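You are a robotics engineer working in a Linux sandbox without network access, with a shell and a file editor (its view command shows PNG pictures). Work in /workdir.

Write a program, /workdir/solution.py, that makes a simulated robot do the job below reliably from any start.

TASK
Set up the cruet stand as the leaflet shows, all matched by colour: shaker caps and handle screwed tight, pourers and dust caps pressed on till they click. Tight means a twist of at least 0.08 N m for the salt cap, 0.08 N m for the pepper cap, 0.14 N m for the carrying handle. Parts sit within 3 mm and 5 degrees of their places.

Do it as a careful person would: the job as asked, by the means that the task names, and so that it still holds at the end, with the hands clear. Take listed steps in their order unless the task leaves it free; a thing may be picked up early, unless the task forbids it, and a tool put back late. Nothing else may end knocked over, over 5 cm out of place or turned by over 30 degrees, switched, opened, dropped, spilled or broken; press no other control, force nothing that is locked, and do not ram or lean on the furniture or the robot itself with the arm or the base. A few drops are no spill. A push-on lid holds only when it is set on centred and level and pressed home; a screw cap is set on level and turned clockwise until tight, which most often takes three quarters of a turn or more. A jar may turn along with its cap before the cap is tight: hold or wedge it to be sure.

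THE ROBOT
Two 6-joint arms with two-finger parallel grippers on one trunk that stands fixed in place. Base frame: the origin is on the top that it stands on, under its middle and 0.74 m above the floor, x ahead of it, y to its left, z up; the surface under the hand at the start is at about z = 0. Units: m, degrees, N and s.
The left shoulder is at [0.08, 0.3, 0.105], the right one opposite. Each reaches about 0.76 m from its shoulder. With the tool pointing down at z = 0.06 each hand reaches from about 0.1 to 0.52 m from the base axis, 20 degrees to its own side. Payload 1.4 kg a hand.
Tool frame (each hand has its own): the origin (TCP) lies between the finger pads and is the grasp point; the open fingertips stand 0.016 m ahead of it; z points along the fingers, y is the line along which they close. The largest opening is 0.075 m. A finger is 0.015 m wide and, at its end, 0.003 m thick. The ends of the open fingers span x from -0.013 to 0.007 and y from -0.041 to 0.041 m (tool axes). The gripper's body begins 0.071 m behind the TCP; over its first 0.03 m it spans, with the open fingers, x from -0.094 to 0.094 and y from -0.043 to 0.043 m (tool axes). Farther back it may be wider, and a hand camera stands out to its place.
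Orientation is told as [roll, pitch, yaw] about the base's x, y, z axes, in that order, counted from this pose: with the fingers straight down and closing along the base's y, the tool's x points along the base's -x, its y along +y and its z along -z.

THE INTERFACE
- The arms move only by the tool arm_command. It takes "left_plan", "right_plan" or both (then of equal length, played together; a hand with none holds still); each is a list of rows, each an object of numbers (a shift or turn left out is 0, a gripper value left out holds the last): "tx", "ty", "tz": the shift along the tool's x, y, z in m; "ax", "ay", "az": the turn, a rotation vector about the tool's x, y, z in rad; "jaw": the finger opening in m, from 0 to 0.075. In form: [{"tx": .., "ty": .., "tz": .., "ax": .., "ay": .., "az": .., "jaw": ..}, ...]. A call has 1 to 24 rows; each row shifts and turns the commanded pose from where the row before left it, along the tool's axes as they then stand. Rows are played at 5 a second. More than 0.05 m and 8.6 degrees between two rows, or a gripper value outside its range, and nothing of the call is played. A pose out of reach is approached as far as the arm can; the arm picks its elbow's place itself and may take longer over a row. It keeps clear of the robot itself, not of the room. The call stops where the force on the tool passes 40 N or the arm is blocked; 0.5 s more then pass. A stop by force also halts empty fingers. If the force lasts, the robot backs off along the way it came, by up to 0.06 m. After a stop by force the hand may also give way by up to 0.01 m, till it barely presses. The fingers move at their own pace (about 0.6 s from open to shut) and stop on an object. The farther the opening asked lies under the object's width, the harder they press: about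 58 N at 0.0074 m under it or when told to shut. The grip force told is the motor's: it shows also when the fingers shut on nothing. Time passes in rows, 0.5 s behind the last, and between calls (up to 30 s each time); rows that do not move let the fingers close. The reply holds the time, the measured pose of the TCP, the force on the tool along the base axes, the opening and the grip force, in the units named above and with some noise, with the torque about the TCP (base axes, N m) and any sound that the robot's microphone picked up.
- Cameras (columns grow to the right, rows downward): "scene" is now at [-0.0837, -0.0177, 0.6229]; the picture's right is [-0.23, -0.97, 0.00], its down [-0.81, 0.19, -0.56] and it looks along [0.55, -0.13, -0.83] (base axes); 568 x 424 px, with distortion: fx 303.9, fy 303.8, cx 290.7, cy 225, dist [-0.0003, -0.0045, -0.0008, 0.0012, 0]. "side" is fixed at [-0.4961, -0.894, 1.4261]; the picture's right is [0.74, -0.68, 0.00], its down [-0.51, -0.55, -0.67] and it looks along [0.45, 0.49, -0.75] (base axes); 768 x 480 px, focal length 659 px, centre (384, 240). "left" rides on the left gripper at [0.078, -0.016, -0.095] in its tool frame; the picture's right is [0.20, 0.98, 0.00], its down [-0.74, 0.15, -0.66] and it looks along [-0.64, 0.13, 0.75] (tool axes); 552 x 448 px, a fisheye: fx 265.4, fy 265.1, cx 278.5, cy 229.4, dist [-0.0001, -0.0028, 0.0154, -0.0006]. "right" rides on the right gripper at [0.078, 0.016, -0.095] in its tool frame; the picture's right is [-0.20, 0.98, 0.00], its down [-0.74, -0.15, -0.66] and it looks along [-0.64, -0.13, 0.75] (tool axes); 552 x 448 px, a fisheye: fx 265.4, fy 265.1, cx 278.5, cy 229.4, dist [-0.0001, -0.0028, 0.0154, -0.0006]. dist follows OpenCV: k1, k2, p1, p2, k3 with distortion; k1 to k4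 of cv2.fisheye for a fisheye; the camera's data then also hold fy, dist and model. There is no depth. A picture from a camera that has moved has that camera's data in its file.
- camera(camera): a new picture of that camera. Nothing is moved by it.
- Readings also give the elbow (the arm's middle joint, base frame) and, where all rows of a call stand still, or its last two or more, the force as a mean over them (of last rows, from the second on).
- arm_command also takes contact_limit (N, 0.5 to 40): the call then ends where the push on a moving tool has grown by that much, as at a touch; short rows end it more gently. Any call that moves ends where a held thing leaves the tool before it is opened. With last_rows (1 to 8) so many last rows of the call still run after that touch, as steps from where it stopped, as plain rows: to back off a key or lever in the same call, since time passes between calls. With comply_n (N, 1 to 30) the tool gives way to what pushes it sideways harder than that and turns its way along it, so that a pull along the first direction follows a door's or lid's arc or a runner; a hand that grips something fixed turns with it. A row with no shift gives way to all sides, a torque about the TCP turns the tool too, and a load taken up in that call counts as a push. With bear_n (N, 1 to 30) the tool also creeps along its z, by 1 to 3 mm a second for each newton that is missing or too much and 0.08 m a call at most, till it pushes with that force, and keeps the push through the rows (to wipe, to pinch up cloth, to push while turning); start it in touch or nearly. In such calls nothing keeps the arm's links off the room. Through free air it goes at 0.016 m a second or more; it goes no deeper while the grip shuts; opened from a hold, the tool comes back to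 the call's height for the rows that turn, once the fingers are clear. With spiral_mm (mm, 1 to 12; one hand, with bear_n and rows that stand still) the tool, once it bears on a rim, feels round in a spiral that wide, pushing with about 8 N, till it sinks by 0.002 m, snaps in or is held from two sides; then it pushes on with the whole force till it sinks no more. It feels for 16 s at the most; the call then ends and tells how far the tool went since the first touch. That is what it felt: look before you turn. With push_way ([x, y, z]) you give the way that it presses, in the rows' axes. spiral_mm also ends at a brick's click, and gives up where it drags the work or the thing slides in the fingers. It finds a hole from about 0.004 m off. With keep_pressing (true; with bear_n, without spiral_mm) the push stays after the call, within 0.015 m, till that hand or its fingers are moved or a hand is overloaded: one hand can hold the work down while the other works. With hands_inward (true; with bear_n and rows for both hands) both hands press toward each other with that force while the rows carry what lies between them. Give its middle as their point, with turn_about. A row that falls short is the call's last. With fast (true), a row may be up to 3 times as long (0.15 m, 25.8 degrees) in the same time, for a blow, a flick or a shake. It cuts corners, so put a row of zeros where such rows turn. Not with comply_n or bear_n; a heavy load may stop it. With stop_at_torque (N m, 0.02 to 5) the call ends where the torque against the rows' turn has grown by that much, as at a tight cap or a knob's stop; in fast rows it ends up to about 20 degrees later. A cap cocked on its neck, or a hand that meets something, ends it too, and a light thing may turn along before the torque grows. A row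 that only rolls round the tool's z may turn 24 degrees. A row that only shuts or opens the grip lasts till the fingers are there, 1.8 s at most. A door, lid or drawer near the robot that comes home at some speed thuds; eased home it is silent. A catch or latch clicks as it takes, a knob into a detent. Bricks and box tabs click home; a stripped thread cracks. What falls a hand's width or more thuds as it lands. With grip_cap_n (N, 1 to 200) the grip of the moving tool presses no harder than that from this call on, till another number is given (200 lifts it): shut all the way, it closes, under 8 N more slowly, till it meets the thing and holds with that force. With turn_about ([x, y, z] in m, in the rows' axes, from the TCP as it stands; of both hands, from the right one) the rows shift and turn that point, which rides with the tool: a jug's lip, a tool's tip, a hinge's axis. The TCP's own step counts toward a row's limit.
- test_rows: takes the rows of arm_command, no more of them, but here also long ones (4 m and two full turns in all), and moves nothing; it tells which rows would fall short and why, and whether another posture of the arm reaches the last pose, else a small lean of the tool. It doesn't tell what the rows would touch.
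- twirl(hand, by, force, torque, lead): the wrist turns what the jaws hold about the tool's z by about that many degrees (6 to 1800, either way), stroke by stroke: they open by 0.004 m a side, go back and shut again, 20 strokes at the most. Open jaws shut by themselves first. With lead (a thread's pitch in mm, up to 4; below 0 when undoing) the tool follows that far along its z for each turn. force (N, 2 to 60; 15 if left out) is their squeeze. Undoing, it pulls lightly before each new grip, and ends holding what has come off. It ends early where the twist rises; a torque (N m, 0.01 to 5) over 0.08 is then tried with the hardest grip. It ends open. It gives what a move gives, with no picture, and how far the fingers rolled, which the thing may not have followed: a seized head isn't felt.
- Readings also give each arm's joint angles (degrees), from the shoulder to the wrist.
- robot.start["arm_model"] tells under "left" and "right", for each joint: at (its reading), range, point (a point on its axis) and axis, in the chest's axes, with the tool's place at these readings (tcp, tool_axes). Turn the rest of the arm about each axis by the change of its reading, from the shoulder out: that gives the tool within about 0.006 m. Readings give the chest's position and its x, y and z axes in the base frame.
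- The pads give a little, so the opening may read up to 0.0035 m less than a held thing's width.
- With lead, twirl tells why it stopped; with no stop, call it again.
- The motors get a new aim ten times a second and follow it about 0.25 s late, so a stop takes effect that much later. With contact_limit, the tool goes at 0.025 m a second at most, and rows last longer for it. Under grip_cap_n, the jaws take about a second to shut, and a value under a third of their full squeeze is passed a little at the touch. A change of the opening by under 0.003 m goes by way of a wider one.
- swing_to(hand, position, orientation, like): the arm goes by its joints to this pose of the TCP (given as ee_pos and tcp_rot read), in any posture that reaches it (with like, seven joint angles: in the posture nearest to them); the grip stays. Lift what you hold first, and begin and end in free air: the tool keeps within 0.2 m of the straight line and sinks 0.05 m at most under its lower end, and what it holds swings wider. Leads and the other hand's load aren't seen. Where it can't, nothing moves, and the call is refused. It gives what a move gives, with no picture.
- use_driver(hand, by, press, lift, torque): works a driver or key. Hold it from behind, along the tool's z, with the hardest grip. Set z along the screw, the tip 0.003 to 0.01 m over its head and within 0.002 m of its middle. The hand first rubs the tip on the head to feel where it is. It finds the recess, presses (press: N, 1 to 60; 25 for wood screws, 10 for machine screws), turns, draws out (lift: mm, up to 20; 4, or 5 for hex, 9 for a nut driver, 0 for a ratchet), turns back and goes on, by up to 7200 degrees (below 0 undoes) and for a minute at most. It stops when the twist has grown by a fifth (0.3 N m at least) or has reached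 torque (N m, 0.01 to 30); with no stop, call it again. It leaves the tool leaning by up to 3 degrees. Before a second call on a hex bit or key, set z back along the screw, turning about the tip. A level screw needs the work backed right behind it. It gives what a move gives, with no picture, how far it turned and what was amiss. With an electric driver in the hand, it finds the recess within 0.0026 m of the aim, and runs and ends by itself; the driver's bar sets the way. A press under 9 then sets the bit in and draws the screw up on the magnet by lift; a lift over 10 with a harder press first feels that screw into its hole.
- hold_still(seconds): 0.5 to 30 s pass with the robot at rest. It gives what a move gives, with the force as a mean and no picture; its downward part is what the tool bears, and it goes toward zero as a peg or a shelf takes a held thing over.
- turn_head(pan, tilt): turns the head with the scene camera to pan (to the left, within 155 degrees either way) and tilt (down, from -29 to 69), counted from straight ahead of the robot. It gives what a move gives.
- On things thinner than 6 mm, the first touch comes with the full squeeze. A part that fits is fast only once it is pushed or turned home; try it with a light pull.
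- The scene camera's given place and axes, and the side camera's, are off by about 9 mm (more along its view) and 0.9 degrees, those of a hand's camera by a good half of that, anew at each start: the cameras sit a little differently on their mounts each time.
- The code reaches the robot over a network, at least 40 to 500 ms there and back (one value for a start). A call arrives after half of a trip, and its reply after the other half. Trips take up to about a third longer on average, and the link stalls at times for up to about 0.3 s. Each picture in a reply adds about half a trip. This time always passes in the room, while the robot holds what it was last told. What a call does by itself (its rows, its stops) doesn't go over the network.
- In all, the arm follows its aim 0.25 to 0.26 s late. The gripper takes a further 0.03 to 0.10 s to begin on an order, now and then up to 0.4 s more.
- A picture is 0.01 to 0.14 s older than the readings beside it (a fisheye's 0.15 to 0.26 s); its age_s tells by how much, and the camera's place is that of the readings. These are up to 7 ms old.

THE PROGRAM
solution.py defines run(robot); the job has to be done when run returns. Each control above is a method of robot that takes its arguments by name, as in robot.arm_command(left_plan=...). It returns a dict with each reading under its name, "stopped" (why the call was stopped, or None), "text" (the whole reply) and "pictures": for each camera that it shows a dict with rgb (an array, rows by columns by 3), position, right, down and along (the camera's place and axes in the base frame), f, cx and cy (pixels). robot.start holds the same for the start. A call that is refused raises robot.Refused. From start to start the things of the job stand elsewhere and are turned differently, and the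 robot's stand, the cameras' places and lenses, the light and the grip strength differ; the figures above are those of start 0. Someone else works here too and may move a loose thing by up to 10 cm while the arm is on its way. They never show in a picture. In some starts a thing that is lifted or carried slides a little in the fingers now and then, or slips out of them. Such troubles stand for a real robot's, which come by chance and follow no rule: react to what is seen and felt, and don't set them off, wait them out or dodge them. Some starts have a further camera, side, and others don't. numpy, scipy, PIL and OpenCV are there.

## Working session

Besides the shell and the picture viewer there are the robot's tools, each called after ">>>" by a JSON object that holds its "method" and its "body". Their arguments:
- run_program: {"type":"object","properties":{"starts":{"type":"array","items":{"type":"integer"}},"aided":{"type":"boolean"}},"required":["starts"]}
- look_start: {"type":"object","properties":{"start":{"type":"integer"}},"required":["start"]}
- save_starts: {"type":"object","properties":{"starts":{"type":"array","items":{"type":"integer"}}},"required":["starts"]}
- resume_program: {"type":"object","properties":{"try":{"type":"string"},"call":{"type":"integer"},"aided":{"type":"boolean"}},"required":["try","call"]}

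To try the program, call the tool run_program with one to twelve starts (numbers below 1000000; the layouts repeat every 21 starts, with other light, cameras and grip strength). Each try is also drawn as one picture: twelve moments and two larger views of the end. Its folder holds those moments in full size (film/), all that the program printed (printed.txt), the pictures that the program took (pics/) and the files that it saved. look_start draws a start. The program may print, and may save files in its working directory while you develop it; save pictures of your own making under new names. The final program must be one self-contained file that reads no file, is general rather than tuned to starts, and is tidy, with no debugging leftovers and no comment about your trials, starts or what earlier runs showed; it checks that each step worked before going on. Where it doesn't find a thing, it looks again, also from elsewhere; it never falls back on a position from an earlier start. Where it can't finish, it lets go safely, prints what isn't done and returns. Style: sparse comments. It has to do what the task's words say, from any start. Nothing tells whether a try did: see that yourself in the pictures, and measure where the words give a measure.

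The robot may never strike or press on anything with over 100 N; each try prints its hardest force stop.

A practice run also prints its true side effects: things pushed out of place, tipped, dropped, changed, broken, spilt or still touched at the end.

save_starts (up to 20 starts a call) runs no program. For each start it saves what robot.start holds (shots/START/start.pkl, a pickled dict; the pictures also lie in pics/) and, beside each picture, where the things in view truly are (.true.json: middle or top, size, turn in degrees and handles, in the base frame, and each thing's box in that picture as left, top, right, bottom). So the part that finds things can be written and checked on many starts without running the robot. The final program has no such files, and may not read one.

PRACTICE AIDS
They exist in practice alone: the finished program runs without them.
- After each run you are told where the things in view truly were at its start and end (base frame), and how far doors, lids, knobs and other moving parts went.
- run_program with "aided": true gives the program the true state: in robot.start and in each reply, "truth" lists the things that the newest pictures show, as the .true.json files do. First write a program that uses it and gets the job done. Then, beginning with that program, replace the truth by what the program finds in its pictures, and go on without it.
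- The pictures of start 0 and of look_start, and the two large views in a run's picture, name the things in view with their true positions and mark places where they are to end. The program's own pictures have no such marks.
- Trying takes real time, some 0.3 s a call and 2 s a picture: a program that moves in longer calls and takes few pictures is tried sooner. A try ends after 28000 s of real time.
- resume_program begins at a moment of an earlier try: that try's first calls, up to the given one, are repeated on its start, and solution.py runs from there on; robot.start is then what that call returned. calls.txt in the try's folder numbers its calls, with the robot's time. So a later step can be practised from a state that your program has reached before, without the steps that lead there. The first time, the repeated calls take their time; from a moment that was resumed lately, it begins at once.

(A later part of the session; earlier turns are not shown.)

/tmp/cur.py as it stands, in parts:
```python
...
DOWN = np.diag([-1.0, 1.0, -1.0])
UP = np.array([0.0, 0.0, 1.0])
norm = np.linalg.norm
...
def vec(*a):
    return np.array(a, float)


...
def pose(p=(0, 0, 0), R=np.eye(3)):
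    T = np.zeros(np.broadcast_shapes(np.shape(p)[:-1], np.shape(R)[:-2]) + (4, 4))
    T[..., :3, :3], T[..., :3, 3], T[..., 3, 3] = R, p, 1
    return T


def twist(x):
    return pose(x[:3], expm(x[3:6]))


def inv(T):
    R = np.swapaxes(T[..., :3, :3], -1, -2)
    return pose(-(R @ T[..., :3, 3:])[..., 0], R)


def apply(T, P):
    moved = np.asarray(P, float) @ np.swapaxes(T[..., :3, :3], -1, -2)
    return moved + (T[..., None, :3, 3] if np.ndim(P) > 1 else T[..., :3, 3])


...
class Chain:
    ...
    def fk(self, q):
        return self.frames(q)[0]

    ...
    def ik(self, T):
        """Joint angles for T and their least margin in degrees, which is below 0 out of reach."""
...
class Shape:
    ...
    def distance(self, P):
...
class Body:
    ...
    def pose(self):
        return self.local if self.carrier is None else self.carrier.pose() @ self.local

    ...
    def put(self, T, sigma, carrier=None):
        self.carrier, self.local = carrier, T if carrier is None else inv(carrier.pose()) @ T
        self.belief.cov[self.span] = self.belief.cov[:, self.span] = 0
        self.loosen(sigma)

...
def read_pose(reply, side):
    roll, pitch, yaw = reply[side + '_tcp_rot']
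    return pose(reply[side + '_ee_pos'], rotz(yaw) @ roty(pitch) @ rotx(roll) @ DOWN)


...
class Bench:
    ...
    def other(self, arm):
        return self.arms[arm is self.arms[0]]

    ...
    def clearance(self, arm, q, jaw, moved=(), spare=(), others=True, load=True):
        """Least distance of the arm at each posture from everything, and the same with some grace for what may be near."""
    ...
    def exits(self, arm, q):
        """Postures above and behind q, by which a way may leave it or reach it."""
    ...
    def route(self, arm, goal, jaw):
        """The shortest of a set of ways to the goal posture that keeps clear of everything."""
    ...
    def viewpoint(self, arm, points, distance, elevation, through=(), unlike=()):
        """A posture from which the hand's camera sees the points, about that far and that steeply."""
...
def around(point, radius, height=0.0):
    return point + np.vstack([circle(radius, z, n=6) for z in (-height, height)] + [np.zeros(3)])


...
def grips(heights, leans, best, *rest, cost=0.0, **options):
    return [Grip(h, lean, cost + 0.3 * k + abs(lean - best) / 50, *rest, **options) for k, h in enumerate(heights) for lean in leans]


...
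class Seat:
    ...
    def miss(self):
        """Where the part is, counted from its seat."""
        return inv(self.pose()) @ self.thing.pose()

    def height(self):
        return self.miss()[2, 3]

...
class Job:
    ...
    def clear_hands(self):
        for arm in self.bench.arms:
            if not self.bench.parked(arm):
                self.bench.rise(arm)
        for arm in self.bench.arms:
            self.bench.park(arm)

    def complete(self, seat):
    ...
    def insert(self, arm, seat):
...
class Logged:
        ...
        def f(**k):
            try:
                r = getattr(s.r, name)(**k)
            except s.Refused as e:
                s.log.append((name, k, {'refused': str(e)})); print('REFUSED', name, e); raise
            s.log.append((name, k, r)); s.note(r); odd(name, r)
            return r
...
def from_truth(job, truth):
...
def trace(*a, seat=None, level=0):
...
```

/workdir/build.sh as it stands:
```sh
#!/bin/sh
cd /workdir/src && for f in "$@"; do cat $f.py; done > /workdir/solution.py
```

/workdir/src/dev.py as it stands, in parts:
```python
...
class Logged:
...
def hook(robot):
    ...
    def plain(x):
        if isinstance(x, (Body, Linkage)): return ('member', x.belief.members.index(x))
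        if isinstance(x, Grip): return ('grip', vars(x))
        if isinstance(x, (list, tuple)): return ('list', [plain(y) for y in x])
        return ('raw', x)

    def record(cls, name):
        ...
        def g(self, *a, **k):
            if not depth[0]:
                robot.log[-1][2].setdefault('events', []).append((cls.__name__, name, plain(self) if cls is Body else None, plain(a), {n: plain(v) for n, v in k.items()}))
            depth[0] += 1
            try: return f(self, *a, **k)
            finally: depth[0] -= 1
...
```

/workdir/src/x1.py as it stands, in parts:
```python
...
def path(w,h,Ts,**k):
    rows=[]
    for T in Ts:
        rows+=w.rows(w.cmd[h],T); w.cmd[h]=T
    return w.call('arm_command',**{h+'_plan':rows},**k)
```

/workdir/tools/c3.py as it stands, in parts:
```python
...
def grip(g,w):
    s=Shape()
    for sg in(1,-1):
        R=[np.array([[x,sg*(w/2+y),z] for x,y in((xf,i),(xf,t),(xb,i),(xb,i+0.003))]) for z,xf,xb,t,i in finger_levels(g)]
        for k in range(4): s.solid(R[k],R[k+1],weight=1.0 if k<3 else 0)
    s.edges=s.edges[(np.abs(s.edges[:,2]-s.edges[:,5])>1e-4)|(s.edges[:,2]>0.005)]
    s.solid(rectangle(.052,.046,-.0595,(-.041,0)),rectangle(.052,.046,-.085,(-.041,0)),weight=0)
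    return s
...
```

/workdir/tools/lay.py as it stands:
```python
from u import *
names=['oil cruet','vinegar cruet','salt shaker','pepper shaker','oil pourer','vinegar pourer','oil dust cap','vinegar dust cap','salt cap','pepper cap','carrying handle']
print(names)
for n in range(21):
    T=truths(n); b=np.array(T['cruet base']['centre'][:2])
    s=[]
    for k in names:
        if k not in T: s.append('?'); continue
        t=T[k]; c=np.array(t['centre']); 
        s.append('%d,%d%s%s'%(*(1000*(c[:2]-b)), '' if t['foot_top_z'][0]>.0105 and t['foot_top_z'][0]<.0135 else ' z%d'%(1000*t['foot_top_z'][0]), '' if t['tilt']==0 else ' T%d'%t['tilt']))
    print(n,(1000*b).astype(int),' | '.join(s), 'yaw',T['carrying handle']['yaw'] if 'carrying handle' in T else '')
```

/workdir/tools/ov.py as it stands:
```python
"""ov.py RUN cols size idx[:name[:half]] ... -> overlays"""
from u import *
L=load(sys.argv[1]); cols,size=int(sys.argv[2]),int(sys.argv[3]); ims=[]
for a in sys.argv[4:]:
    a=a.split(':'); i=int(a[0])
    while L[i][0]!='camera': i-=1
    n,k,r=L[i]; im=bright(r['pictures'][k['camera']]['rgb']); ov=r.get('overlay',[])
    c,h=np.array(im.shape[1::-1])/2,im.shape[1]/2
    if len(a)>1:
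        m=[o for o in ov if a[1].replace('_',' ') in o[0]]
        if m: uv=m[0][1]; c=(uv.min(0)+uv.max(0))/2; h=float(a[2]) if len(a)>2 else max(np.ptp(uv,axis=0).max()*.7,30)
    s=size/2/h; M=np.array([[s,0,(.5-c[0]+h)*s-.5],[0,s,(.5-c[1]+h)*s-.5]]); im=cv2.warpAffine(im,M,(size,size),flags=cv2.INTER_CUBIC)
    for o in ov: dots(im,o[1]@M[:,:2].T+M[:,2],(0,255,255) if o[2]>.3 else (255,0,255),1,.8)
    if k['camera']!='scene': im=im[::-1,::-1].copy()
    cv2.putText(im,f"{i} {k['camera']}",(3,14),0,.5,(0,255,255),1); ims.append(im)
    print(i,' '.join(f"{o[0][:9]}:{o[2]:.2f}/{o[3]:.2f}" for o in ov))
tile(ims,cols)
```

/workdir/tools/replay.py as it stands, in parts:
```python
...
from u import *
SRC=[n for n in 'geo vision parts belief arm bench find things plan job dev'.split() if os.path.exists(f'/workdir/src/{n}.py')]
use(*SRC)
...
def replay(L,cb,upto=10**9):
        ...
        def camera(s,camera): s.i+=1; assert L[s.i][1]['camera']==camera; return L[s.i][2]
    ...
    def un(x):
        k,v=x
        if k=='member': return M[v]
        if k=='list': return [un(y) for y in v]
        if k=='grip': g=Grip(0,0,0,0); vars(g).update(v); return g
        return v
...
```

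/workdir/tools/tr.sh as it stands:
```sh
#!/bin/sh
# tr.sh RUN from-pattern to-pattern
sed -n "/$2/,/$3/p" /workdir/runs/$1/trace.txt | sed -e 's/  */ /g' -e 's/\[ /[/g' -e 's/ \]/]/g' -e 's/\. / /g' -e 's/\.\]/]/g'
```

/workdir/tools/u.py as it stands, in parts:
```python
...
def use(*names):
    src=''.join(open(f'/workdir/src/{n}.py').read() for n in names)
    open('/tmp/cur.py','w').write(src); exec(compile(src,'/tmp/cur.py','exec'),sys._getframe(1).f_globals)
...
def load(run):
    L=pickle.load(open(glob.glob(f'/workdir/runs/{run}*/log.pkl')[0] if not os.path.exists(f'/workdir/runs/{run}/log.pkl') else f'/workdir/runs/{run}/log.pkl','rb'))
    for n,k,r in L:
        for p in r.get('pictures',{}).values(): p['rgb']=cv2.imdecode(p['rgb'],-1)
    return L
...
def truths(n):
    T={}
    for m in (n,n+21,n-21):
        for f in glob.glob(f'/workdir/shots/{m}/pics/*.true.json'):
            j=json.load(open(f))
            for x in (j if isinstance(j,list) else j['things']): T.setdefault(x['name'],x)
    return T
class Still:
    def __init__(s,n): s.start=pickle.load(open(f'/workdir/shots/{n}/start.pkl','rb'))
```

```bash
cd /workdir && cat > tools/fake.py <<'E'
"""kinematic stand-in for the robot: checks that the job code runs"""
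from u import *
use('geo','vision','parts','belief','arm','bench','things','plan','job','dev','x5')
time.sleep=lambda s:None
class Fake:
    class Refused(Exception): pass
    def __init__(s,n):
        s.start=pickle.load(open(f'/workdir/shots/{n}/start.pkl','rb')); s.r=dict(s.start,stopped=None,text=''); s.T={h:read_pose(s.r,h) for h in('left','right')}
    def out(s):
        for a in job.bench.arms:
            h=a.side; q=a.chain.ik(s.T[h])[0]; q0=a.chain.ik(read_pose(s.r,h))[0]
            q=np.clip(q0,q-a.SAG-a.DRAG,q-a.SAG+a.DRAG); T=a.chain.fk(q)
            R=T[:3,:3]@DOWN; s.r[h+'_ee_pos']=T[:3,3]; s.r[h+'_tcp_rot']=np.degrees([np.arctan2(R[2,1],R[2,2]),-np.arcsin(R[2,0]),np.arctan2(R[1,0],R[0,0])])
        return dict(s.r)
    def turn_head(s,**k): return s.out()
    def swing_to(s,hand,position,orientation): s.T[hand]=read_pose({'_ee_pos':position,'_tcp_rot':orientation},''); return s.out()
    def arm_command(s,**k):
        for a in job.bench.arms:
            h=a.side
            for r in k.get(h+'_plan',[]):
                s.T[h]=s.T[h]@twist(vec(*[r.get(a,0) for a in('tx','ty','tz','ax','ay','az')])); s.r['time_s']+=.2
                if 'jaw' in r: s.r[h+'_width']=r['jaw'] or a.grip.width
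                s.out()
        s.r['time_s']+=.8
        return s.out()
Job.sees=lambda s,*a,**k: True
def turn_(f):
    def g(s,arm,seat,angle,step):
        f(s,arm,seat,angle,step); return seat.height()<.0003
    return g
Job.turn=turn_(Job.turn)
def push_(f):
    def g(s,arm,seat,F):
        f(s,arm,seat,F); s.bench.clicks+=F[-1]>10
    return g
Job.push=push_(Job.push)
for n in map(int,sys.argv[1:]):
    t0=time.time(); r=Fake(n); job=Job(r); b=job.bench
    job.clear_hands(); b.keep_high=False; from_truth(job,truths(n)); job.finder.update=lambda:None
    for seat in job.seats:
        if seat.thing.kind=='handle':
            def sees(s,thing,*a,guesses=()):
                if len(guesses)>3 and seat.height()<.0003 and s.watchers: thing.put(*guesses[0])
                return True
            Job.sees=sees
        job.complete(seat); print(seat.thing.name,seat.done,int(r.r['time_s']),end='; ')
    job.clear_hands(); print('\n',n,'%.0fs'%(time.time()-t0))
E
cd tools && python3 fake.py 0 13 2 2>&1 | tail -40
```

```text
Traceback (most recent call last):
  File "/workdir/tools/fake.py", line 46, in <module>
    job.complete(seat); print(seat.thing.name,seat.done,int(r.r['time_s']),end='; ')
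    ~~~~~~~~~~~~^^^^^^
  File "/tmp/cur.py", line 1475, in complete
    self.insert(self.fetch(seat), seat)
                ~~~~~~~~~~^^^^^^
  File "/tmp/cur.py", line 1599, in fetch
    self.pick(arm, thing, grip, hold)
    ~~~~~~~~~^^^^^^^^^^^^^^^^^^^^^^^^
  File "/tmp/cur.py", line 1556, in pick
    self.reach_for(arm, thing, grip, lambda: thing.pose() @ hold, (2.2, 3.5, 1.8) if thing.weight < 0.5 else (3, 4, 3))
    ~~~~~~~~~~~~~~^^^^^^^^^^^^^^^^^^^^^^^^^^^^^^^^^^^^^^^^^^^^^^^^^^^^^^^^^^^^^^^^^^^^^^^^^^^^^^^^^^^^^^^^^^^^^^^^^^^^^
  File "/tmp/cur.py", line 1514, in reach_for
    bench, jaw, shift = self.bench, grip.opening(0.018 if thing.carrier is not bench.board else 0.024), np.zeros(3)
                                                                               ^^^^^
UnboundLocalError: cannot access local variable 'bench' where it is not associated with a value
```

```bash
cd /workdir/src && sed -i 's/grip.opening(0.018 if thing.carrier is not bench.board else 0.024)/grip.opening(0.024 if thing.carrier is self.bench.board else 0.018)/' job.py && cd ../tools && python3 fake.py 0 13 2 2>&1 | tail -40
```

```text
oil pourer: the oil pourer does not go in
oil pourer False 1943; vinegar pourer: the vinegar pourer does not go in
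the oil pourer cannot be set down as it is held
vinegar pourer: the left hand cannot reach there
vinegar pourer: the vinegar pourer does not go in
vinegar pourer: the vinegar pourer does not go in
vinegar pourer: the vinegar pourer does not go in
vinegar pourer: the vinegar pourer does not go in
vinegar pourer: the vinegar pourer does not go in
vinegar pourer False 2936; oil dust cap: the oil dust cap or its seat has not been found
oil dust cap: the oil dust cap or its seat has not been found
oil dust cap: the oil dust cap or its seat has not been found
oil dust cap: the oil dust cap or its seat has not been found
oil dust cap: the oil dust cap or its seat has not been found
oil dust cap: the oil dust cap or its seat has not been found
oil dust cap: the oil dust cap or its seat has not been found
oil dust cap False 2958; vinegar dust cap: the vinegar dust cap does not go in
vinegar dust cap: the left arm finds no way back
vinegar dust cap: the left arm finds no way back
vinegar dust cap: the left arm finds no way back
vinegar dust cap: the left arm finds no way back
vinegar dust cap: the left arm finds no way back
vinegar dust cap: the left arm finds no way back
vinegar dust cap False 3105; carrying handle: the left arm finds no way back
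carrying handle: the left arm finds no way back
carrying handle: the left arm finds no way back
carrying handle: the left arm finds no way back
carrying handle: the left arm finds no way back
carrying handle: the left arm finds no way back
carrying handle: the left arm finds no way back
carrying handle False 3105; Traceback (most recent call last):
  File "/workdir/tools/fake.py", line 47, in <module>
    job.clear_hands(); print('\n',n,'%.0fs'%(time.time()-t0))
    ~~~~~~~~~~~~~~~^^
  File "/tmp/cur.py", line 1465, in clear_hands
    self.bench.park(arm)
    ~~~~~~~~~~~~~~~^^^^^
  File "/tmp/cur.py", line 1158, in park
    raise Trouble(f'the {arm.side} arm finds no way back')
Trouble: the left arm finds no way back
```

```bash
cd /workdir/tools && python3 - <<'E'
s=open('fake.py').read()
s=s.replace("Job.sees=lambda","Seat.entered=lambda s: s.thing.local is not None and -.02<s.height()<s.depth-.002 and norm(s.miss()[:2,3])<.02\nJob.sees=lambda",1)
open('fake.py','w').write(s)
E
python3 fake.py 0 13 2 2>&1 | head -40
```

```text
salt shaker True 47; pepper shaker True 89; salt cap True 338; pepper cap True 544; oil cruet True 588; vinegar cruet True 632; oil pourer True 694; vinegar pourer True 756; oil dust cap True 817; vinegar dust cap True 885; carrying handle True 1414; 
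 0 33s
salt shaker True 51; pepper shaker True 99; salt cap: the right arm finds no free way
salt cap: the right arm finds no free way
salt cap True 407; pepper cap True 633; oil cruet True 676; vinegar cruet True 723; oil pourer True 794; vinegar pourer True 856; oil dust cap True 923; vinegar dust cap True 992; carrying handle True 1498; 
 13 47s
salt shaker True 49; pepper shaker True 86; salt cap True 321; pepper cap True 538; oil cruet True 581; vinegar cruet True 623; oil pourer True 686; vinegar pourer True 755; oil dust cap True 825; vinegar dust cap True 886; carrying handle True 1411; 
 2 45s
```

```bash
cd /workdir && ./build.sh geo vision parts belief arm bench things plan job dev x5 && python3 -c "import ast;ast.parse(open('solution.py').read())"
```

```text
(no output)
```

>>> {"method": "run_program", "body": {"starts": [3,4,6], "aided": true}}

```text
start 3: the program ran to its end; ended at 183 s after 112 calls; force stops 0; side effects: none; picture: runs/013_start3/film.png
truly, at the start (base frame, m): oil cruet middle [0.481, 0.122, 0.071], turned -76.0 degrees; vinegar cruet middle [0.419, -0.238, 0.071], turned -115.0 degrees; salt shaker middle [0.353, 0.141, 0.047], turned -26.0 degrees; pepper shaker middle [0.35, -0.27, 0.047], turned -177.0 degrees; oil pourer middle [0.417, 0.248, 0.039], turned -175.0 degrees; oil dust cap middle [0.332, 0.23, 0.023], turned 15.0 degrees; vinegar pourer middle [0.427, -0.373, 0.041], turned -90.0 degrees; vinegar dust cap middle [0.29, -0.359, 0.023], turned -111.0 degrees; salt cap middle [0.272, 0.05, 0.02], turned -170.0 degrees; pepper cap middle [0.171, -0.212, 0.008], turned 12.0 degrees; carrying handle middle [0.205, -0.44, 0.113], turned -153.0 degrees; cruet base middle [0.407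, -0.088, 0.032], turned -90.0 degrees; cruet board middle [0.367, -0.088, 0.019], turned -90.0 degrees; red striped towel middle [0.355, 0.532, 0.019], its own corners [[0.329, 0.619, 0.013], [0.264, 0.499, 0.001], [0.342, 0.423, 0.002], [0.528, 0.572, 0.002]], 31% lying open; cruet leaflet middle [0.659, -0.172, 0.133], turned -90.0 degrees; green napkin middle [0.099, 0.583, 0.02], its own corners [[0.121, 0.568, 0.001], [0.083, 0.463, 0.001], [0.146, 0.543, 0.011], [0.082, 0.727, 0.001]], 18% lying open
truly, at the end (base frame, m): oil cruet middle [0.481, 0.122, 0.071], turned -76.0 degrees; vinegar cruet middle [0.419, -0.238, 0.071], turned -115.0 degrees; salt shaker middle [0.353, 0.141, 0.047], turned -26.0 degrees; pepper shaker middle [0.35, -0.27, 0.047], turned -177.0 degrees; oil pourer middle [0.417, 0.248, 0.039], turned -175.0 degrees; oil dust cap middle [0.332, 0.23, 0.023], turned 15.0 degrees; vinegar pourer middle [0.427, -0.373, 0.041], turned -90.0 degrees; vinegar dust cap middle [0.29, -0.359, 0.023], turned -111.0 degrees; salt cap middle [0.272, 0.05, 0.02], turned -170.0 degrees; pepper cap middle [0.171, -0.212, 0.008], turned 12.0 degrees; carrying handle middle [0.205, -0.44, 0.113], turned -153.0 degrees; red striped towel middle [0.355, 0.532, 0.019], its own corners [[0.329, 0.619, 0.013], [0.264, 0.499, 0.001], [0.342, 0.423, 0.002], [0.528, 0.572, 0.002]], 31% lying open; green napkin middle [0.099, 0.583, 0.02], its own corners [[0.121, 0.568, 0.001], [0.083, 0.463, 0.001], [0.146, 0.543, 0.011], [0.082, 0.727, 0.001]], 18% lying open; cruet base middle [0.407, -0.088, 0.032], turned -90.0 degrees; cruet board middle [0.367, -0.088, 0.019], turned -90.0 degrees
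salt shaker: the salt shaker is not seen where it should be
salt shaker: the salt shaker is not seen where it should be
salt shaker: the salt shaker is not seen where it should be
salt shaker: the salt shaker is not seen where it should be
salt shaker: the salt shaker is not seen where it should be
salt shaker: the salt shaker is not seen where it should be
salt shaker: the salt shaker is not seen where it should be
done 0 t 182.4

start 4: the program ran to its end; ended at 1300 s after 765 calls; force stops 0; side effects: none; picture: runs/013_start4/film.png
truly, at the start (base frame, m): oil cruet middle [0.402, 0.105, 0.071], turned -67.0 degrees; vinegar cruet middle [0.399, -0.196, 0.071], turned 78.0 degrees; salt shaker middle [0.273, 0.096, 0.047], turned 6.0 degrees; pepper shaker middle [0.311, -0.296, 0.047], turned 106.0 degrees; oil pourer middle [0.339, 0.18, 0.039], turned 132.0 degrees; oil dust cap middle [0.257, 0.232, 0.023], turned -90.0 degrees; vinegar pourer middle [0.427, -0.379, 0.039], turned -170.0 degrees; vinegar dust cap middle [0.257, -0.402, 0.023], turned 173.0 degrees; salt cap middle [0.174, 0.133, 0.02], turned 77.0 degrees; pepper cap middle [0.145, -0.212, 0.017], turned 118.0 degrees; carrying handle middle [0.239, -0.485, 0.101], turned -162.0 degrees; cruet base middle [0.357, -0.038, 0.032], turned -90.0 degrees; cruet leaflet middle [0.601, -0.09, 0.133], turned -88.0 degrees; cruet board middle [0.317, -0.038, 0.019], turned -90.0 degrees; red striped towel middle [0.305, 0.582, 0.019], its own corners [[0.279, 0.669, 0.013], [0.214, 0.549, 0.001], [0.292, 0.473, 0.002], [0.478, 0.622, 0.002]], 31% lying open
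truly, at the end (base frame, m): oil cruet middle [0.402, 0.105, 0.071], turned -67.0 degrees; vinegar cruet middle [0.399, -0.196, 0.071], turned 79.0 degrees; salt shaker middle [0.317, 0.02, 0.057], turned 1.0 degrees; pepper shaker middle [0.195, -0.316, 0.031], turned -174.0 degrees; oil pourer middle [0.339, 0.18, 0.039], turned 132.0 degrees; oil dust cap middle [0.257, 0.232, 0.023], turned -90.0 degrees; vinegar pourer middle [0.453, -0.387, 0.032], turned -139.0 degrees; vinegar dust cap middle [0.257, -0.402, 0.023], turned 172.0 degrees; salt cap middle [0.174, 0.133, 0.02], turned 77.0 degrees; pepper cap middle [0.145, -0.212, 0.017], turned 118.0 degrees; carrying handle middle [0.339, -0.44, 0.016], turned -59.0 degrees; cruet board middle [0.317, -0.038, 0.019], turned -90.0 degrees; cruet base middle [0.357, -0.038, 0.032], turned -90.0 degrees; red striped towel middle [0.305, 0.582, 0.019], its own corners [[0.279, 0.669, 0.013], [0.214, 0.549, 0.001], [0.292, 0.473, 0.002], [0.478, 0.622, 0.002]], 31% lying open; green napkin middle [0.049, 0.633, 0.02], its own corners [[0.071, 0.618, 0.001], [0.033, 0.513, 0.001], [0.096, 0.593, 0.011], [0.032, 0.777, 0.001]], 18% lying open
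pepper shaker: the pepper shaker does not go in
REFOUND pepper cap [0.145, -0.212, 0.017] 36 [ 0.14 -0.21  0.02]
pepper shaker: the right hand cannot reach there
the pepper shaker is not seen where it should be
REFOUND pepper shaker [0.195, -0.314, 0.031] 90 None
pepper shaker: the pepper shaker is not seen where it should be
pepper shaker: the pepper shaker is not seen where it should be
pepper shaker: the right hand cannot reach there
pepper shaker: the pepper shaker is not seen where it should be
pepper shaker: the pepper shaker is not seen where it should be
Traceback (most recent call last):
  File "solution.py", line 1915, in run
    job.empty_hands(); job.clear_hands()
                       ~~~~~~~~~~~~~~~^^
  File "solution.py", line 1465, in clear_hands
    self.bench.park(arm)
    ~~~~~~~~~~~~~~~^^^^^
  File "solution.py", line 1158, in park
    raise Trouble(f'the {arm.side} arm finds no way back')
<run_path>.Trouble: the right arm finds no way back

start 6: the program ran to its end; ended at 148 s after 82 calls; force stops 0; side effects: none; picture: runs/013_start6/film.png
truly, at the start (base frame, m): oil cruet middle [0.482, 0.129, 0.071], turned 162.0 degrees; vinegar cruet middle [0.415, -0.247, 0.071], turned 26.0 degrees; salt shaker middle [0.328, 0.081, 0.047], turned 139.0 degrees; pepper shaker middle [0.347, -0.278, 0.047], turned -90.0 degrees; oil pourer middle [0.447, 0.266, 0.039], turned -22.0 degrees; oil dust cap middle [0.279, 0.187, 0.023], turned 8.0 degrees; vinegar pourer middle [0.477, -0.317, 0.039], turned 10.0 degrees; vinegar dust cap middle [0.308, -0.324, 0.023], turned -96.0 degrees; salt cap middle [0.218, 0.126, 0.02], turned 58.0 degrees; pepper cap middle [0.222, -0.213, 0.02], turned -60.0 degrees; carrying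 handle middle [0.077, -0.432, 0.007], turned 94.0 degrees; cruet board middle [0.367, -0.088, 0.019], turned -90.0 degrees; cruet base middle [0.407, -0.088, 0.032], turned -90.0 degrees; red striped towel middle [0.355, 0.532, 0.019], its own corners [[0.329, 0.619, 0.013], [0.264, 0.499, 0.001], [0.342, 0.423, 0.002], [0.528, 0.572, 0.002]], 31% lying open; cruet leaflet middle [0.66, -0.103, 0.133], turned -91.0 degrees; green napkin middle [0.099, 0.583, 0.02], its own corners [[0.121, 0.568, 0.001], [0.083, 0.463, 0.001], [0.146, 0.543, 0.011], [0.082, 0.727, 0.001]], 18% lying open
truly, at the end (base frame, m): oil cruet middle [0.482, 0.129, 0.071], turned 162.0 degrees; vinegar cruet middle [0.415, -0.247, 0.071], turned 26.0 degrees; salt shaker middle [0.328, 0.081, 0.047], turned 139.0 degrees; pepper shaker middle [0.347, -0.278, 0.047], turned -90.0 degrees; oil pourer middle [0.447, 0.266, 0.039], turned -22.0 degrees; oil dust cap middle [0.279, 0.187, 0.023], turned 8.0 degrees; vinegar pourer middle [0.477, -0.317, 0.039], turned 10.0 degrees; vinegar dust cap middle [0.308, -0.324, 0.023], turned -96.0 degrees; salt cap middle [0.218, 0.126, 0.02], turned 58.0 degrees; pepper cap middle [0.222, -0.213, 0.02], turned -60.0 degrees; carrying handle middle [0.077, -0.432, 0.007], turned 94.0 degrees; red striped towel middle [0.355, 0.532, 0.019], its own corners [[0.329, 0.619, 0.013], [0.264, 0.499, 0.001], [0.342, 0.423, 0.002], [0.528, 0.572, 0.002]], 31% lying open; green napkin middle [0.099, 0.583, 0.02], its own corners [[0.121, 0.568, 0.001], [0.083, 0.463, 0.001], [0.146, 0.543, 0.011], [0.082, 0.727, 0.001]], 18% lying open; cruet base middle [0.407, -0.088, 0.032], turned -90.0 degrees; cruet board middle [0.367, -0.088, 0.019], turned -90.0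 degrees
salt shaker: the salt shaker is not seen where it should be
salt shaker: the salt shaker is not seen where it should be
REFOUND carrying handle [0.077, -0.432, 0.007] 92 [ 0.08 -0.43  0.01]
salt shaker: the salt shaker is not seen where it should be
salt shaker: the salt shaker is not seen where it should be
salt shaker: the salt shaker is not seen where it should be
salt shaker: the salt shaker is not seen where it should be
salt shaker: the salt shaker is not seen where it should be
done 0 t 147.5
```

```bash
cd /workdir && sh tools/tr.sh 013_start3 '' XXXX | head -30 | cut -c1-170; sh tools/tr.sh 013_start6 '' XXXX | head -20 | cut -c1-170;  sh tools/tr.sh 013_start4 '' XXXX | grep -v guess| head -90 | cut -c1-170
```

```text
sed: -e expression #1, char 0: no previous regular expression
sed: -e expression #1, char 0: no previous regular expression
sed: -e expression #1, char 0: no previous regular expression
```

```bash
cd /workdir && cat > tools/t.sh <<'E'
#!/bin/sh
# t.sh RUN [first-call last-call] [grep -v pattern]
awk -v a=${2:-0} -v b=${3:-99999} '{n=substr($1,2)+0; if(n>=a&&n<=b)print}' /workdir/runs/$1/trace.txt | grep -v -E "${4:-guess}" | sed -e 's/np.float64//g' -e 's/np.float32//g' -e 's/[()]//g' -e 's/  */ /g' -e 's/\[ /[/g' -e 's/ \]/]/g' -e 's/\. / /g' -e 's/\.\]/]/g' -e 's/\(\.[0-9][0-9]\)[0-9]*/\1/g' | cut -c1-170
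E
chmod +x tools/t.sh; tools/t.sh 013_start3 | head -20; tools/t.sh 013_start6 | head -14;  tools/t.sh 013_start4 | head -70
```

```text
[32 55s] == salt shaker 
[32 55s] pick left 20 34.0 
[35 58s] sees salt shaker [0.46, 0.34, 1.0, 0.63, 0.59, 1.0] 
[37 61s] sees salt shaker [0.41, 0.12, 1.0] 
[37 61s] TROUBLE the salt shaker is not seen where it should be 
[43 70s] == salt shaker 
[43 70s] pick left 30 34.0 
[46 74s] sees salt shaker [0.49, 0.32, 1.0, 0.61, 0.58, 1.0] 
[48 77s] sees salt shaker [0.4, 0.2, 1.0] 
[48 77s] TROUBLE the salt shaker is not seen where it should be 
[54 87s] == salt shaker 
[54 87s] pick left 10 34.0 
[57 91s] sees salt shaker [0.41, 0.41, 1.0, 0.67, 0.6, 1.0] 
[59 93s] sees salt shaker [0.39, 0.15, 1.0] 
[59 93s] TROUBLE the salt shaker is not seen where it should be 
[65 103s] == salt shaker 
[65 103s] pick right 30 34.0 
[68 108s] sees salt shaker [0.5, 0.41, 1.0, 0.63, 0.52, 1.0] 
[70 112s] sees salt shaker [0.55, 0.35, 1.0] 
[70 112s] TROUBLE the salt shaker is not seen where it should be 
[29 47s] POOR VIEW 0 0.00 
[31 55s] == salt shaker 
[31 55s] pick left 20 34.0 
[34 58s] sees salt shaker [0.48, 0.27, 1.0, 0.51, 0.34, 1.0] 
[34 58s] TROUBLE the salt shaker is not seen where it should be 
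[37 65s] == salt shaker 
[37 65s] pick right 20 34.0 
[40 70s] sees salt shaker [0.39, 0.23, 1.0, 0.5, 0.31, 1.0] 
[40 70s] TROUBLE the salt shaker is not seen where it should be 
[43 78s] == salt shaker 
[43 78s] pick left 30 34.0 
[46 82s] sees salt shaker [0.48, 0.27, 1.0, 0.46, 0.3, 1.0] 
[46 82s] TROUBLE the salt shaker is not seen where it should be 
[49 88s] == salt shaker 
[32 50s] == salt shaker 
[32 50s] pick right 10 34.0 
[35 55s] sees salt shaker [0.55, 0.38, 1.0, 0.55, 0.5, 0.98] 
[37 58s] sees salt shaker [0.54, 0.35, 1.0] 
[39 61s] sees salt shaker [0.54, 0.37, 0.98] 
[39 61s] reach miss [1.7 1 8.8] 
[41 64s] sees salt shaker [0.53, 0.35, 0.98] 
[41 64s] reach miss [0.4 0.1 1.5] 
[42 66s] width 37.7 38.0 
[44 68s] sees salt shaker [0.44, 0.52, 0.89] 
[44 68s] hold changed [-4.2 -0.2 2.4] 2.2 
[46 72s] sees salt shaker [0.61, 0.5, 0.85] 
[46 72s] hold changed [1.2 -0.4 -0.3] 3.2 
[48 72s] sees base [0.88, 0.73, 0.56, 0.69, 0.37, 0.68] 
[51 75s] sees salt shaker [0.61, 0.45, 0.87, 0.67, 0.09, 0.31] 
[51 75s] hold changed [0.1 -0 -0.1] 0.1 
[60 92s] sees salt shaker [0.6, 0.48, 0.87, 0.67, 0.18, 0.31] 
[60 92s] hold changed [-0.1 -0 0] 0.1 
[60 92s] entry miss [-1.2 -0.3] tilt 0.9 yaw -0.1 h 12.2 | est [-0.2 -0 30.2] t1.9 y-0.1 true [-1 -2 31] t1 y89
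[68 105s] sees salt shaker [0.61, 0.49, 0.87, 0.65, 0.21, 0.31] 
[68 105s] hold changed [-0 -0 0] 0.1 
[68 105s] entry miss [-0.8 0.3] tilt 0.6 yaw -0.2 h 11.6 | est [-0.1 0.6 29.6] t1.9 y-0.2 true [-1 -2 31] t1 y89
[69 110s] in 8 | est [-0.8 1.4 17.3] t0.7 y0.0 true [-1 -2 19] t1 y89
[72 112s] sees salt shaker [0.54, 0.42, 0.94, 0.6, 0.49, 0.31] 
[72 112s] hold changed [-0.1 -0 0] 0.3 
[72 112s] down | est [-1 -0.7 16.8] t1.5 y-0.1 true [-2 -3 18] t0 y89
[79 124s] sees salt shaker [0.59, 0.49, 0.88, 0.64, 0.23, 0.31] 
[79 124s] hold changed [0.1 0 -0] 0.3 
[79 124s] entry miss [-1 -0.3] tilt 0.2 yaw -0.3 h 11.7 | est [-0.4 0.3 29.6] t1.6 y-0.3 true [-1 -2 31] t0 y89
[82 127s] sees salt shaker [0.64, 0.47, 0.88, 0.57, 0.38, 0.3] 
[82 127s] hold changed [0.3 0 -0.3] 0.1 
[82 127s] entry miss [0.9 -1.2] tilt 0.6 yaw -0.3 h 9.0 | est [0.9 -0.7 27] t1.8 y-0.3 true [0 -3 28] t1 y89
[91 143s] sees salt shaker [0.55, 0.52, 0.94, 0.6, 0.29, 0.3] 
[91 143s] hold changed [-0.5 -0.1 0.7] 0.5 
[91 143s] entry miss [-0.5 -0.7] tilt 0.2 yaw 0.5 h 9.6 | est [-0.1 -0.1 27.6] t1.4 y0.5 true [-1 -3 29] t0 y90
[92 147s] in 8 | est [0.8 -0.5 20.6] t0.4 y0.5 true [-1 -3 23] t1 y90
[95 150s] sees salt shaker [0.66, 0.37, 0.65] 
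[95 150s] hold changed [1.9 0.4 -1.6] 1.3 
[95 150s] down | est [-2.8 -5.2 17.7] t0.5 y-0.8 true [-3 -5 18] t1 y90
[101 159s] sees salt shaker [0.62, 0.47, 0.94, 0.69, 0.2, 0.31] 
[101 159s] hold changed [-1.4 -0.2 1] 1.2 
[101 159s] entry miss [-1.1 1.5] tilt 1.1 yaw 0.9 h 12.9 | est [0.3 1 30.9] t2.5 y1.0 true [0 -1 32] t1 y90
[106 167s] sees salt shaker [0.6, 0.49, 0.94, 0.68, 0.31, 0.29] 
[106 167s] hold changed [-0.2 -0 0.2] 0.2 
[106 167s] entry miss [0.5 -0.6] tilt 0.2 yaw -0.2 h 12.8 | est [1.6 -0.7 30.8] t2.0 y-0.2 true [1 -3 32] t1 y89
[107 171s] in 8 | est [1.8 -0.6 17.9] t0.3 y-0.1 true [1 -3 20] t1 y89
[110 174s] sees salt shaker [0.56, 0.43, 0.91, 0.58, 0.47, 0.25] 
[110 174s] hold changed [-0.2 -0 0.2] 0.1 
[110 174s] down | est [0.6 -1.8 16.2] t1.1 y-0.1 true [0 -5 18] t0 y89
[114 179s] sees salt shaker [0.59, 0.46, 0.88, 0.69, 0.04, 0.31] 
[114 179s] hold changed [0 -0 -0] 0.2 
[120 189s] sees salt shaker [0.58, 0.46, 0.94, 0.47, 0.23, 0.33] 
[120 189s] hold changed [-0.1 0 0.2] 0.1 
[120 189s] entry miss [-2.8 0.5] tilt 0.4 yaw 0.0 h 5.7 | est [-2.2 0.7 23.7] t1.1 y0.0 true [-3 -1 25] t0 y89
[126 199s] sees salt shaker [0.6, 0.51, 0.89, 0.62, 0.23, 0.31] 
[126 199s] hold changed [0.1 0 -0.1] 0.2 
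[126 199s] entry miss [-0.9 -0.6] tilt 0.3 yaw -0.3 h 10.1 | est [-0.1 -0.1 28.1] t1.5 y-0.3 true [-1 -2 29] t0 y89
[127 203s] in 8 | est [-0.3 0 20.6] t0.6 y-0.3 true [-1 -3 23] t1 y89
[130 206s] sees salt shaker [0.6, 0.35, 0.94, 0.53, 0.36, 0.31] 
[130 206s] hold changed [0.7 -0 -0.8] 0.2 
[130 206s] down | est [-1.8 -2.6 16.9] t1.0 y-0.4 true [-3 -5 18] t0 y89
[137 218s] sees salt shaker [0.59, 0.49, 0.94, 0.68, 0.18, 0.31] 
[137 218s] hold changed [-0.6 0 0.7] 0.2 
[137 218s] entry miss [-1.1 -0.1] tilt 0.6 yaw 0.0 h 12.9 | est [0.2 1.3 30.8] t2.0 y0.0 true [-1 -1 32] t1 y89
[144 229s] sees salt shaker [0.62, 0.48, 0.87, 0.71, 0.21, 0.3] 
[144 229s] hold changed [0.2 0.1 -0.2] 0.3 
[144 229s] entry miss [-0.6 -0.5] tilt 0.7 yaw -0.4 h 13.5 | est [0.7 0.7 31.5] t2.4 y-0.4 true [0 -1 32] t1 y89
[145 234s] in 8 | est [-0.4 -0.5 19] t0.9 y-0.3 true [-2 -3 21] t1 y89
[148 236s] sees salt shaker [0.59, 0.4, 0.86, 0.53, 0.35, 0.31] 
[148 236s] hold changed [0 0 -0] 0.0 
```

```bash
cd /workdir/tools && python3 ov.py 013_start4 3 480 59:salt_sh:130 60:salt_sh:130 72:salt_sh:130 && cp ../out/m.png ../out/a.png && python3 ov.py 013_start3 2 400 37 35 && cp ../out/m.png ../out/b.png && python3 ov.py 013_start6 2 400 33 34 && python3 -c "
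import cv2,numpy as np
cv2.imwrite('../out/b.png',np.hstack([cv2.imread('../out/b.png'),cv2.imread('../out/m.png')]))"
```

```text
59 board:0.86/0.00 base:0.86/0.68 salt shak:0.60/0.48 salt cap:0.83/0.71 oil cruet:0.66/0.75 oil poure:0.66/0.53
60 board:0.66/0.00 base:0.66/0.34 salt shak:0.67/0.18 salt cap:0.90/0.91 pepper ca:0.75/0.95 oil cruet:0.47/0.81 vinegar c:0.63/0.98 oil poure:0.68/0.80 oil dust :0.82/1.00 carrying :0.64/0.67
72 board:0.66/0.00 base:0.66/0.29 salt shak:0.60/0.49 salt cap:0.90/0.91 pepper ca:0.76/0.92 oil cruet:0.41/0.77 vinegar c:0.64/0.97 oil poure:0.72/0.81 oil dust :0.83/1.00 carrying :0.65/0.68
37 board:0.59/0.00 base:0.72/0.45 salt shak:0.41/0.12 pepper sh:0.62/0.76 salt cap:0.84/0.70 oil cruet:0.67/0.91 vinegar c:0.73/0.99 oil poure:0.68/0.91 vinegar p:0.59/1.00 oil dust :0.73/1.00
35 board:0.73/0.00 base:0.93/0.65 salt shak:0.63/0.59 pepper sh:0.76/0.78 salt cap:0.90/0.89 pepper ca:0.93/0.92 oil cruet:0.72/0.82 vinegar c:0.74/0.97 oil poure:0.72/0.67 vinegar p:0.79/0.96 oil dust :0.80/1.00 vinegar d:0.88/1.00 carrying :0.42/0.42
33 board:0.64/0.00 base:0.86/0.41 salt shak:0.48/0.27 pepper sh:0.75/0.74 pepper ca:0.82/1.00 oil cruet:0.76/0.78 vinegar c:0.95/1.00 oil poure:0.76/0.88 vinegar d:0.84/1.00 carrying :0.46/0.54
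34 board:0.76/0.00 base:0.88/0.63 salt shak:0.51/0.34 pepper sh:0.72/0.78 salt cap:0.86/0.96 pepper ca:0.86/1.00 vinegar c:0.72/0.84 oil poure:0.66/0.75 vinegar p:0.67/0.71 oil dust :0.86/1.00 vinegar d:0.87/0.99
```

View /workdir/out/a.png

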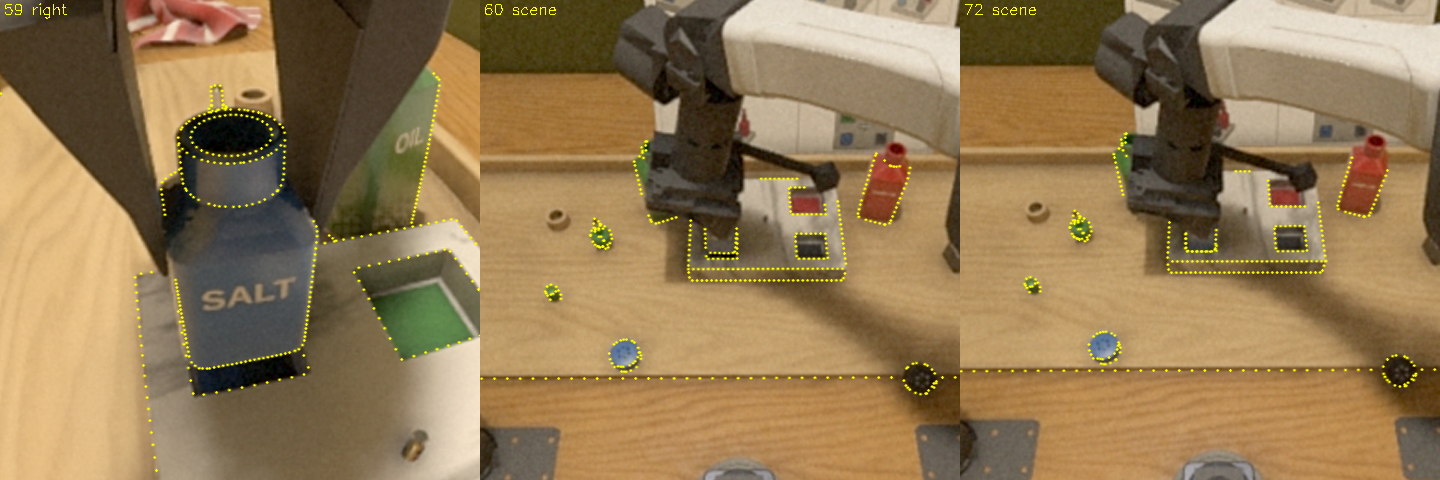

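View /workdir/out/b.png

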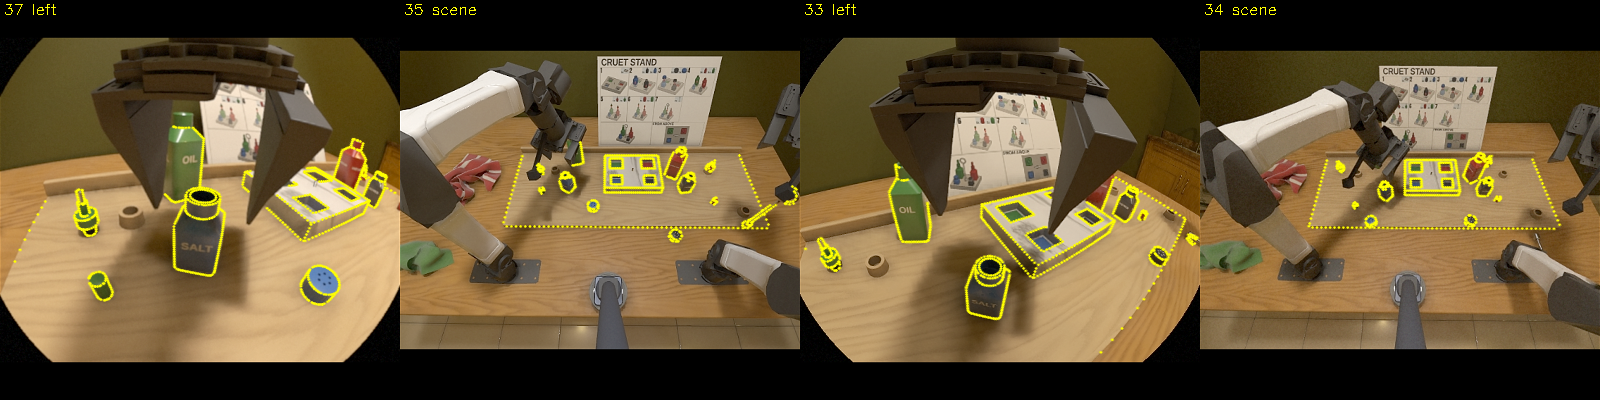

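```bash
cd /workdir/tools && sed -i "s/plan job dev'.split()/plan job dev x5'.split()/" replay.py && cat > /tmp/t.py <<'E'
import sys; sys.path.insert(0,'/workdir/tools')
from replay import *
job=replay(load('013_start4'),lambda *a:None,49)
b=job.bench; b.keep_high=False; seat=job.seats[0]; arm=b.arms[1]; other=b.arms[0]; thing=seat.thing
mouth = apply(seat.pose(), (seat.depth + 0.01) * UP); pts=around(mouth, 0.8 * thing.shape.blocks[0][1][0], 0.013)
through=[x for x in b.things if x.local is not None and x.shape.distance(apply(inv(x.pose()), pts)).min() < 0.003]
print([t.name for t in through])
t0=time.time(); q=b.viewpoint(other,pts,.15,22,through=through,unlike=[arm.camera.pose()[:3,3]]); print(q,time.time()-t0)
if q is not None:
    T=other.chain.fk(q); e=apply(T,other.camera.local[:3,3]); print(np.degrees(q),e-mouth, b.clearance(other,q[None],.075)); t0=time.time(); print(b.route(other,q,.075) is None,time.time()-t0)
    for x in b.exits(other,q): print(np.degrees(x),b.clearance(other,np.linspace(q,x,8),.075)[0]*1000)
E
python3 /tmp/t.py; python3 - <<'E'
from u import *
L=load('013_start4')
for i in range(44,54): print(i,L[i][0],L[i][1].get('camera'),[ (k,len(v)) for k,v in L[i][1].items() if 'plan' in k])
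E
```

```text
44 camera right []
45 arm_command None [('right_plan', 11)]
46 camera right []
47 camera right []
48 camera scene []
49 arm_command None [('right_plan', 5)]
50 camera right []
51 camera scene []
52 arm_command None [('right_plan', 7)]
53 arm_command None [('right_plan', 7)]Traceback (most recent call last):
  File "/tmp/t.py", line 3, in <module>
    job=replay(load('013_start4'),lambda *a:None,49)
  File "/workdir/tools/replay.py", line 27, in replay
    elif cls=='Job': getattr(job,name)(*a,**k)
                     ~~~~~~~~~~~~~~~~~^^^^^^^^
  File "/tmp/cur.py", line 1538, in attach
    contact = apply(L, (grip.height + 0.005) * UP) * (1, 0, 1)
                        ^^^^^^^^^^^
AttributeError: 'NoneType' object has no attribute 'height'
```

```bash
cd /workdir/tools && python3 - <<'E'
s=open('replay.py').read()
s=s.replace("elif cls=='Job': getattr(job,name)(*a,**k)","elif cls=='Job':\n                    a[0].grip=un(me) if me else a[1].grips[9] if name=='attach' else a[0].grip\n                    getattr(job,name)(*a,**k)")
open('replay.py','w').write(s)
s=open('../src/dev.py').read()
s=s.replace("plain(self) if cls is Body else None","plain(self) if cls is Body else plain(a[0].grip) if cls is Job else None")
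open('../src/dev.py','w').write(s)
E
python3 /tmp/t.py
```

```text
['base', 'salt shaker']
[-1.39 -0.04  2.01  0.72 -0.56  0.56] 0.20378994941711426
[-79.5   -2.1  115.09  41.32 -31.83  31.87] [-0.14  0.11  0.08] (array([0.02]), array([0.02]))
False 1.1143789291381836
[-79.5   -2.1  115.09  41.32 -31.83  31.87] [21.82 21.82 21.82 21.82 21.82 21.82 21.82 21.82]
[-79.5   -4.43 110.05  48.69 -31.83  31.87] [21.82 22.53 21.33 20.19 19.38 18.58 17.87 17.34]
[-84.85 -16.54 119.39  54.62 -34.01  26.06] [21.82 26.91 30.   30.   29.23 25.61 22.8  20.85]
[-93.66 -28.09 125.69  65.81 -36.97  15.85] [21.82 28.64 24.22 15.43 10.35  9.43 12.64  2.09]
[-79.5   -5.86 104.36  55.8  -31.83  31.87] [21.82 21.22 19.24 17.69 16.37 13.57 10.92  8.47]
[-84.85 -17.7  113.28  61.89 -34.01  26.06] [21.82 26.91 30.   30.   29.27 25.53 22.67 20.85]
[-93.66 -28.64 119.13  72.92 -36.97  15.85] [21.82 30.   24.26 15.05  9.5   8.34 11.79 19.4 ]
[-79.5   -6.46  95.78  64.99 -31.83  31.87] [21.82 19.43 17.06 14.1  10.02  6.55  0.96 -5.27]
[-84.85 -17.86 104.29  71.04 -34.01  26.06] [21.82 24.79 26.88 25.82 25.31 25.41 22.41 20.85]
[-93.66 -27.99 109.69  81.71 -36.97  15.85] [21.82 30.   24.43 14.49  8.03  6.34 10.18 19.4 ]
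[-79.5   -5.26  83.27  76.3  -31.83  31.87] [21.82 17.98 13.39  6.72 -2.79 -9.19  0.28 11.18]
[-84.85 -16.14  91.58  82.02 -34.01  26.06] [21.82 22.6  20.68 16.69 15.23 13.96 20.08 20.85]
[-93.66 -25.38  96.65  92.15 -36.97  15.85] [21.82 29.84 24.98 13.99  6.03  3.28  7.6  19.4 ]
[-79.5   -1.83  68.12  88.02 -31.83  31.87] [ 21.82  17.07   6.9   -5.12  -9.84  10.43  -7.31 -10.01]
[-84.85 -12.39  76.76  93.1  -34.01  26.06] [21.82 20.82 16.45 10.07  7.85 23.74 21.7  20.85]
[-97.43 -26.05  87.37  97.29 -42.63  13.22] [21.82 28.51 19.61  5.75 -3.67 -4.44  6.23 27.29]
```

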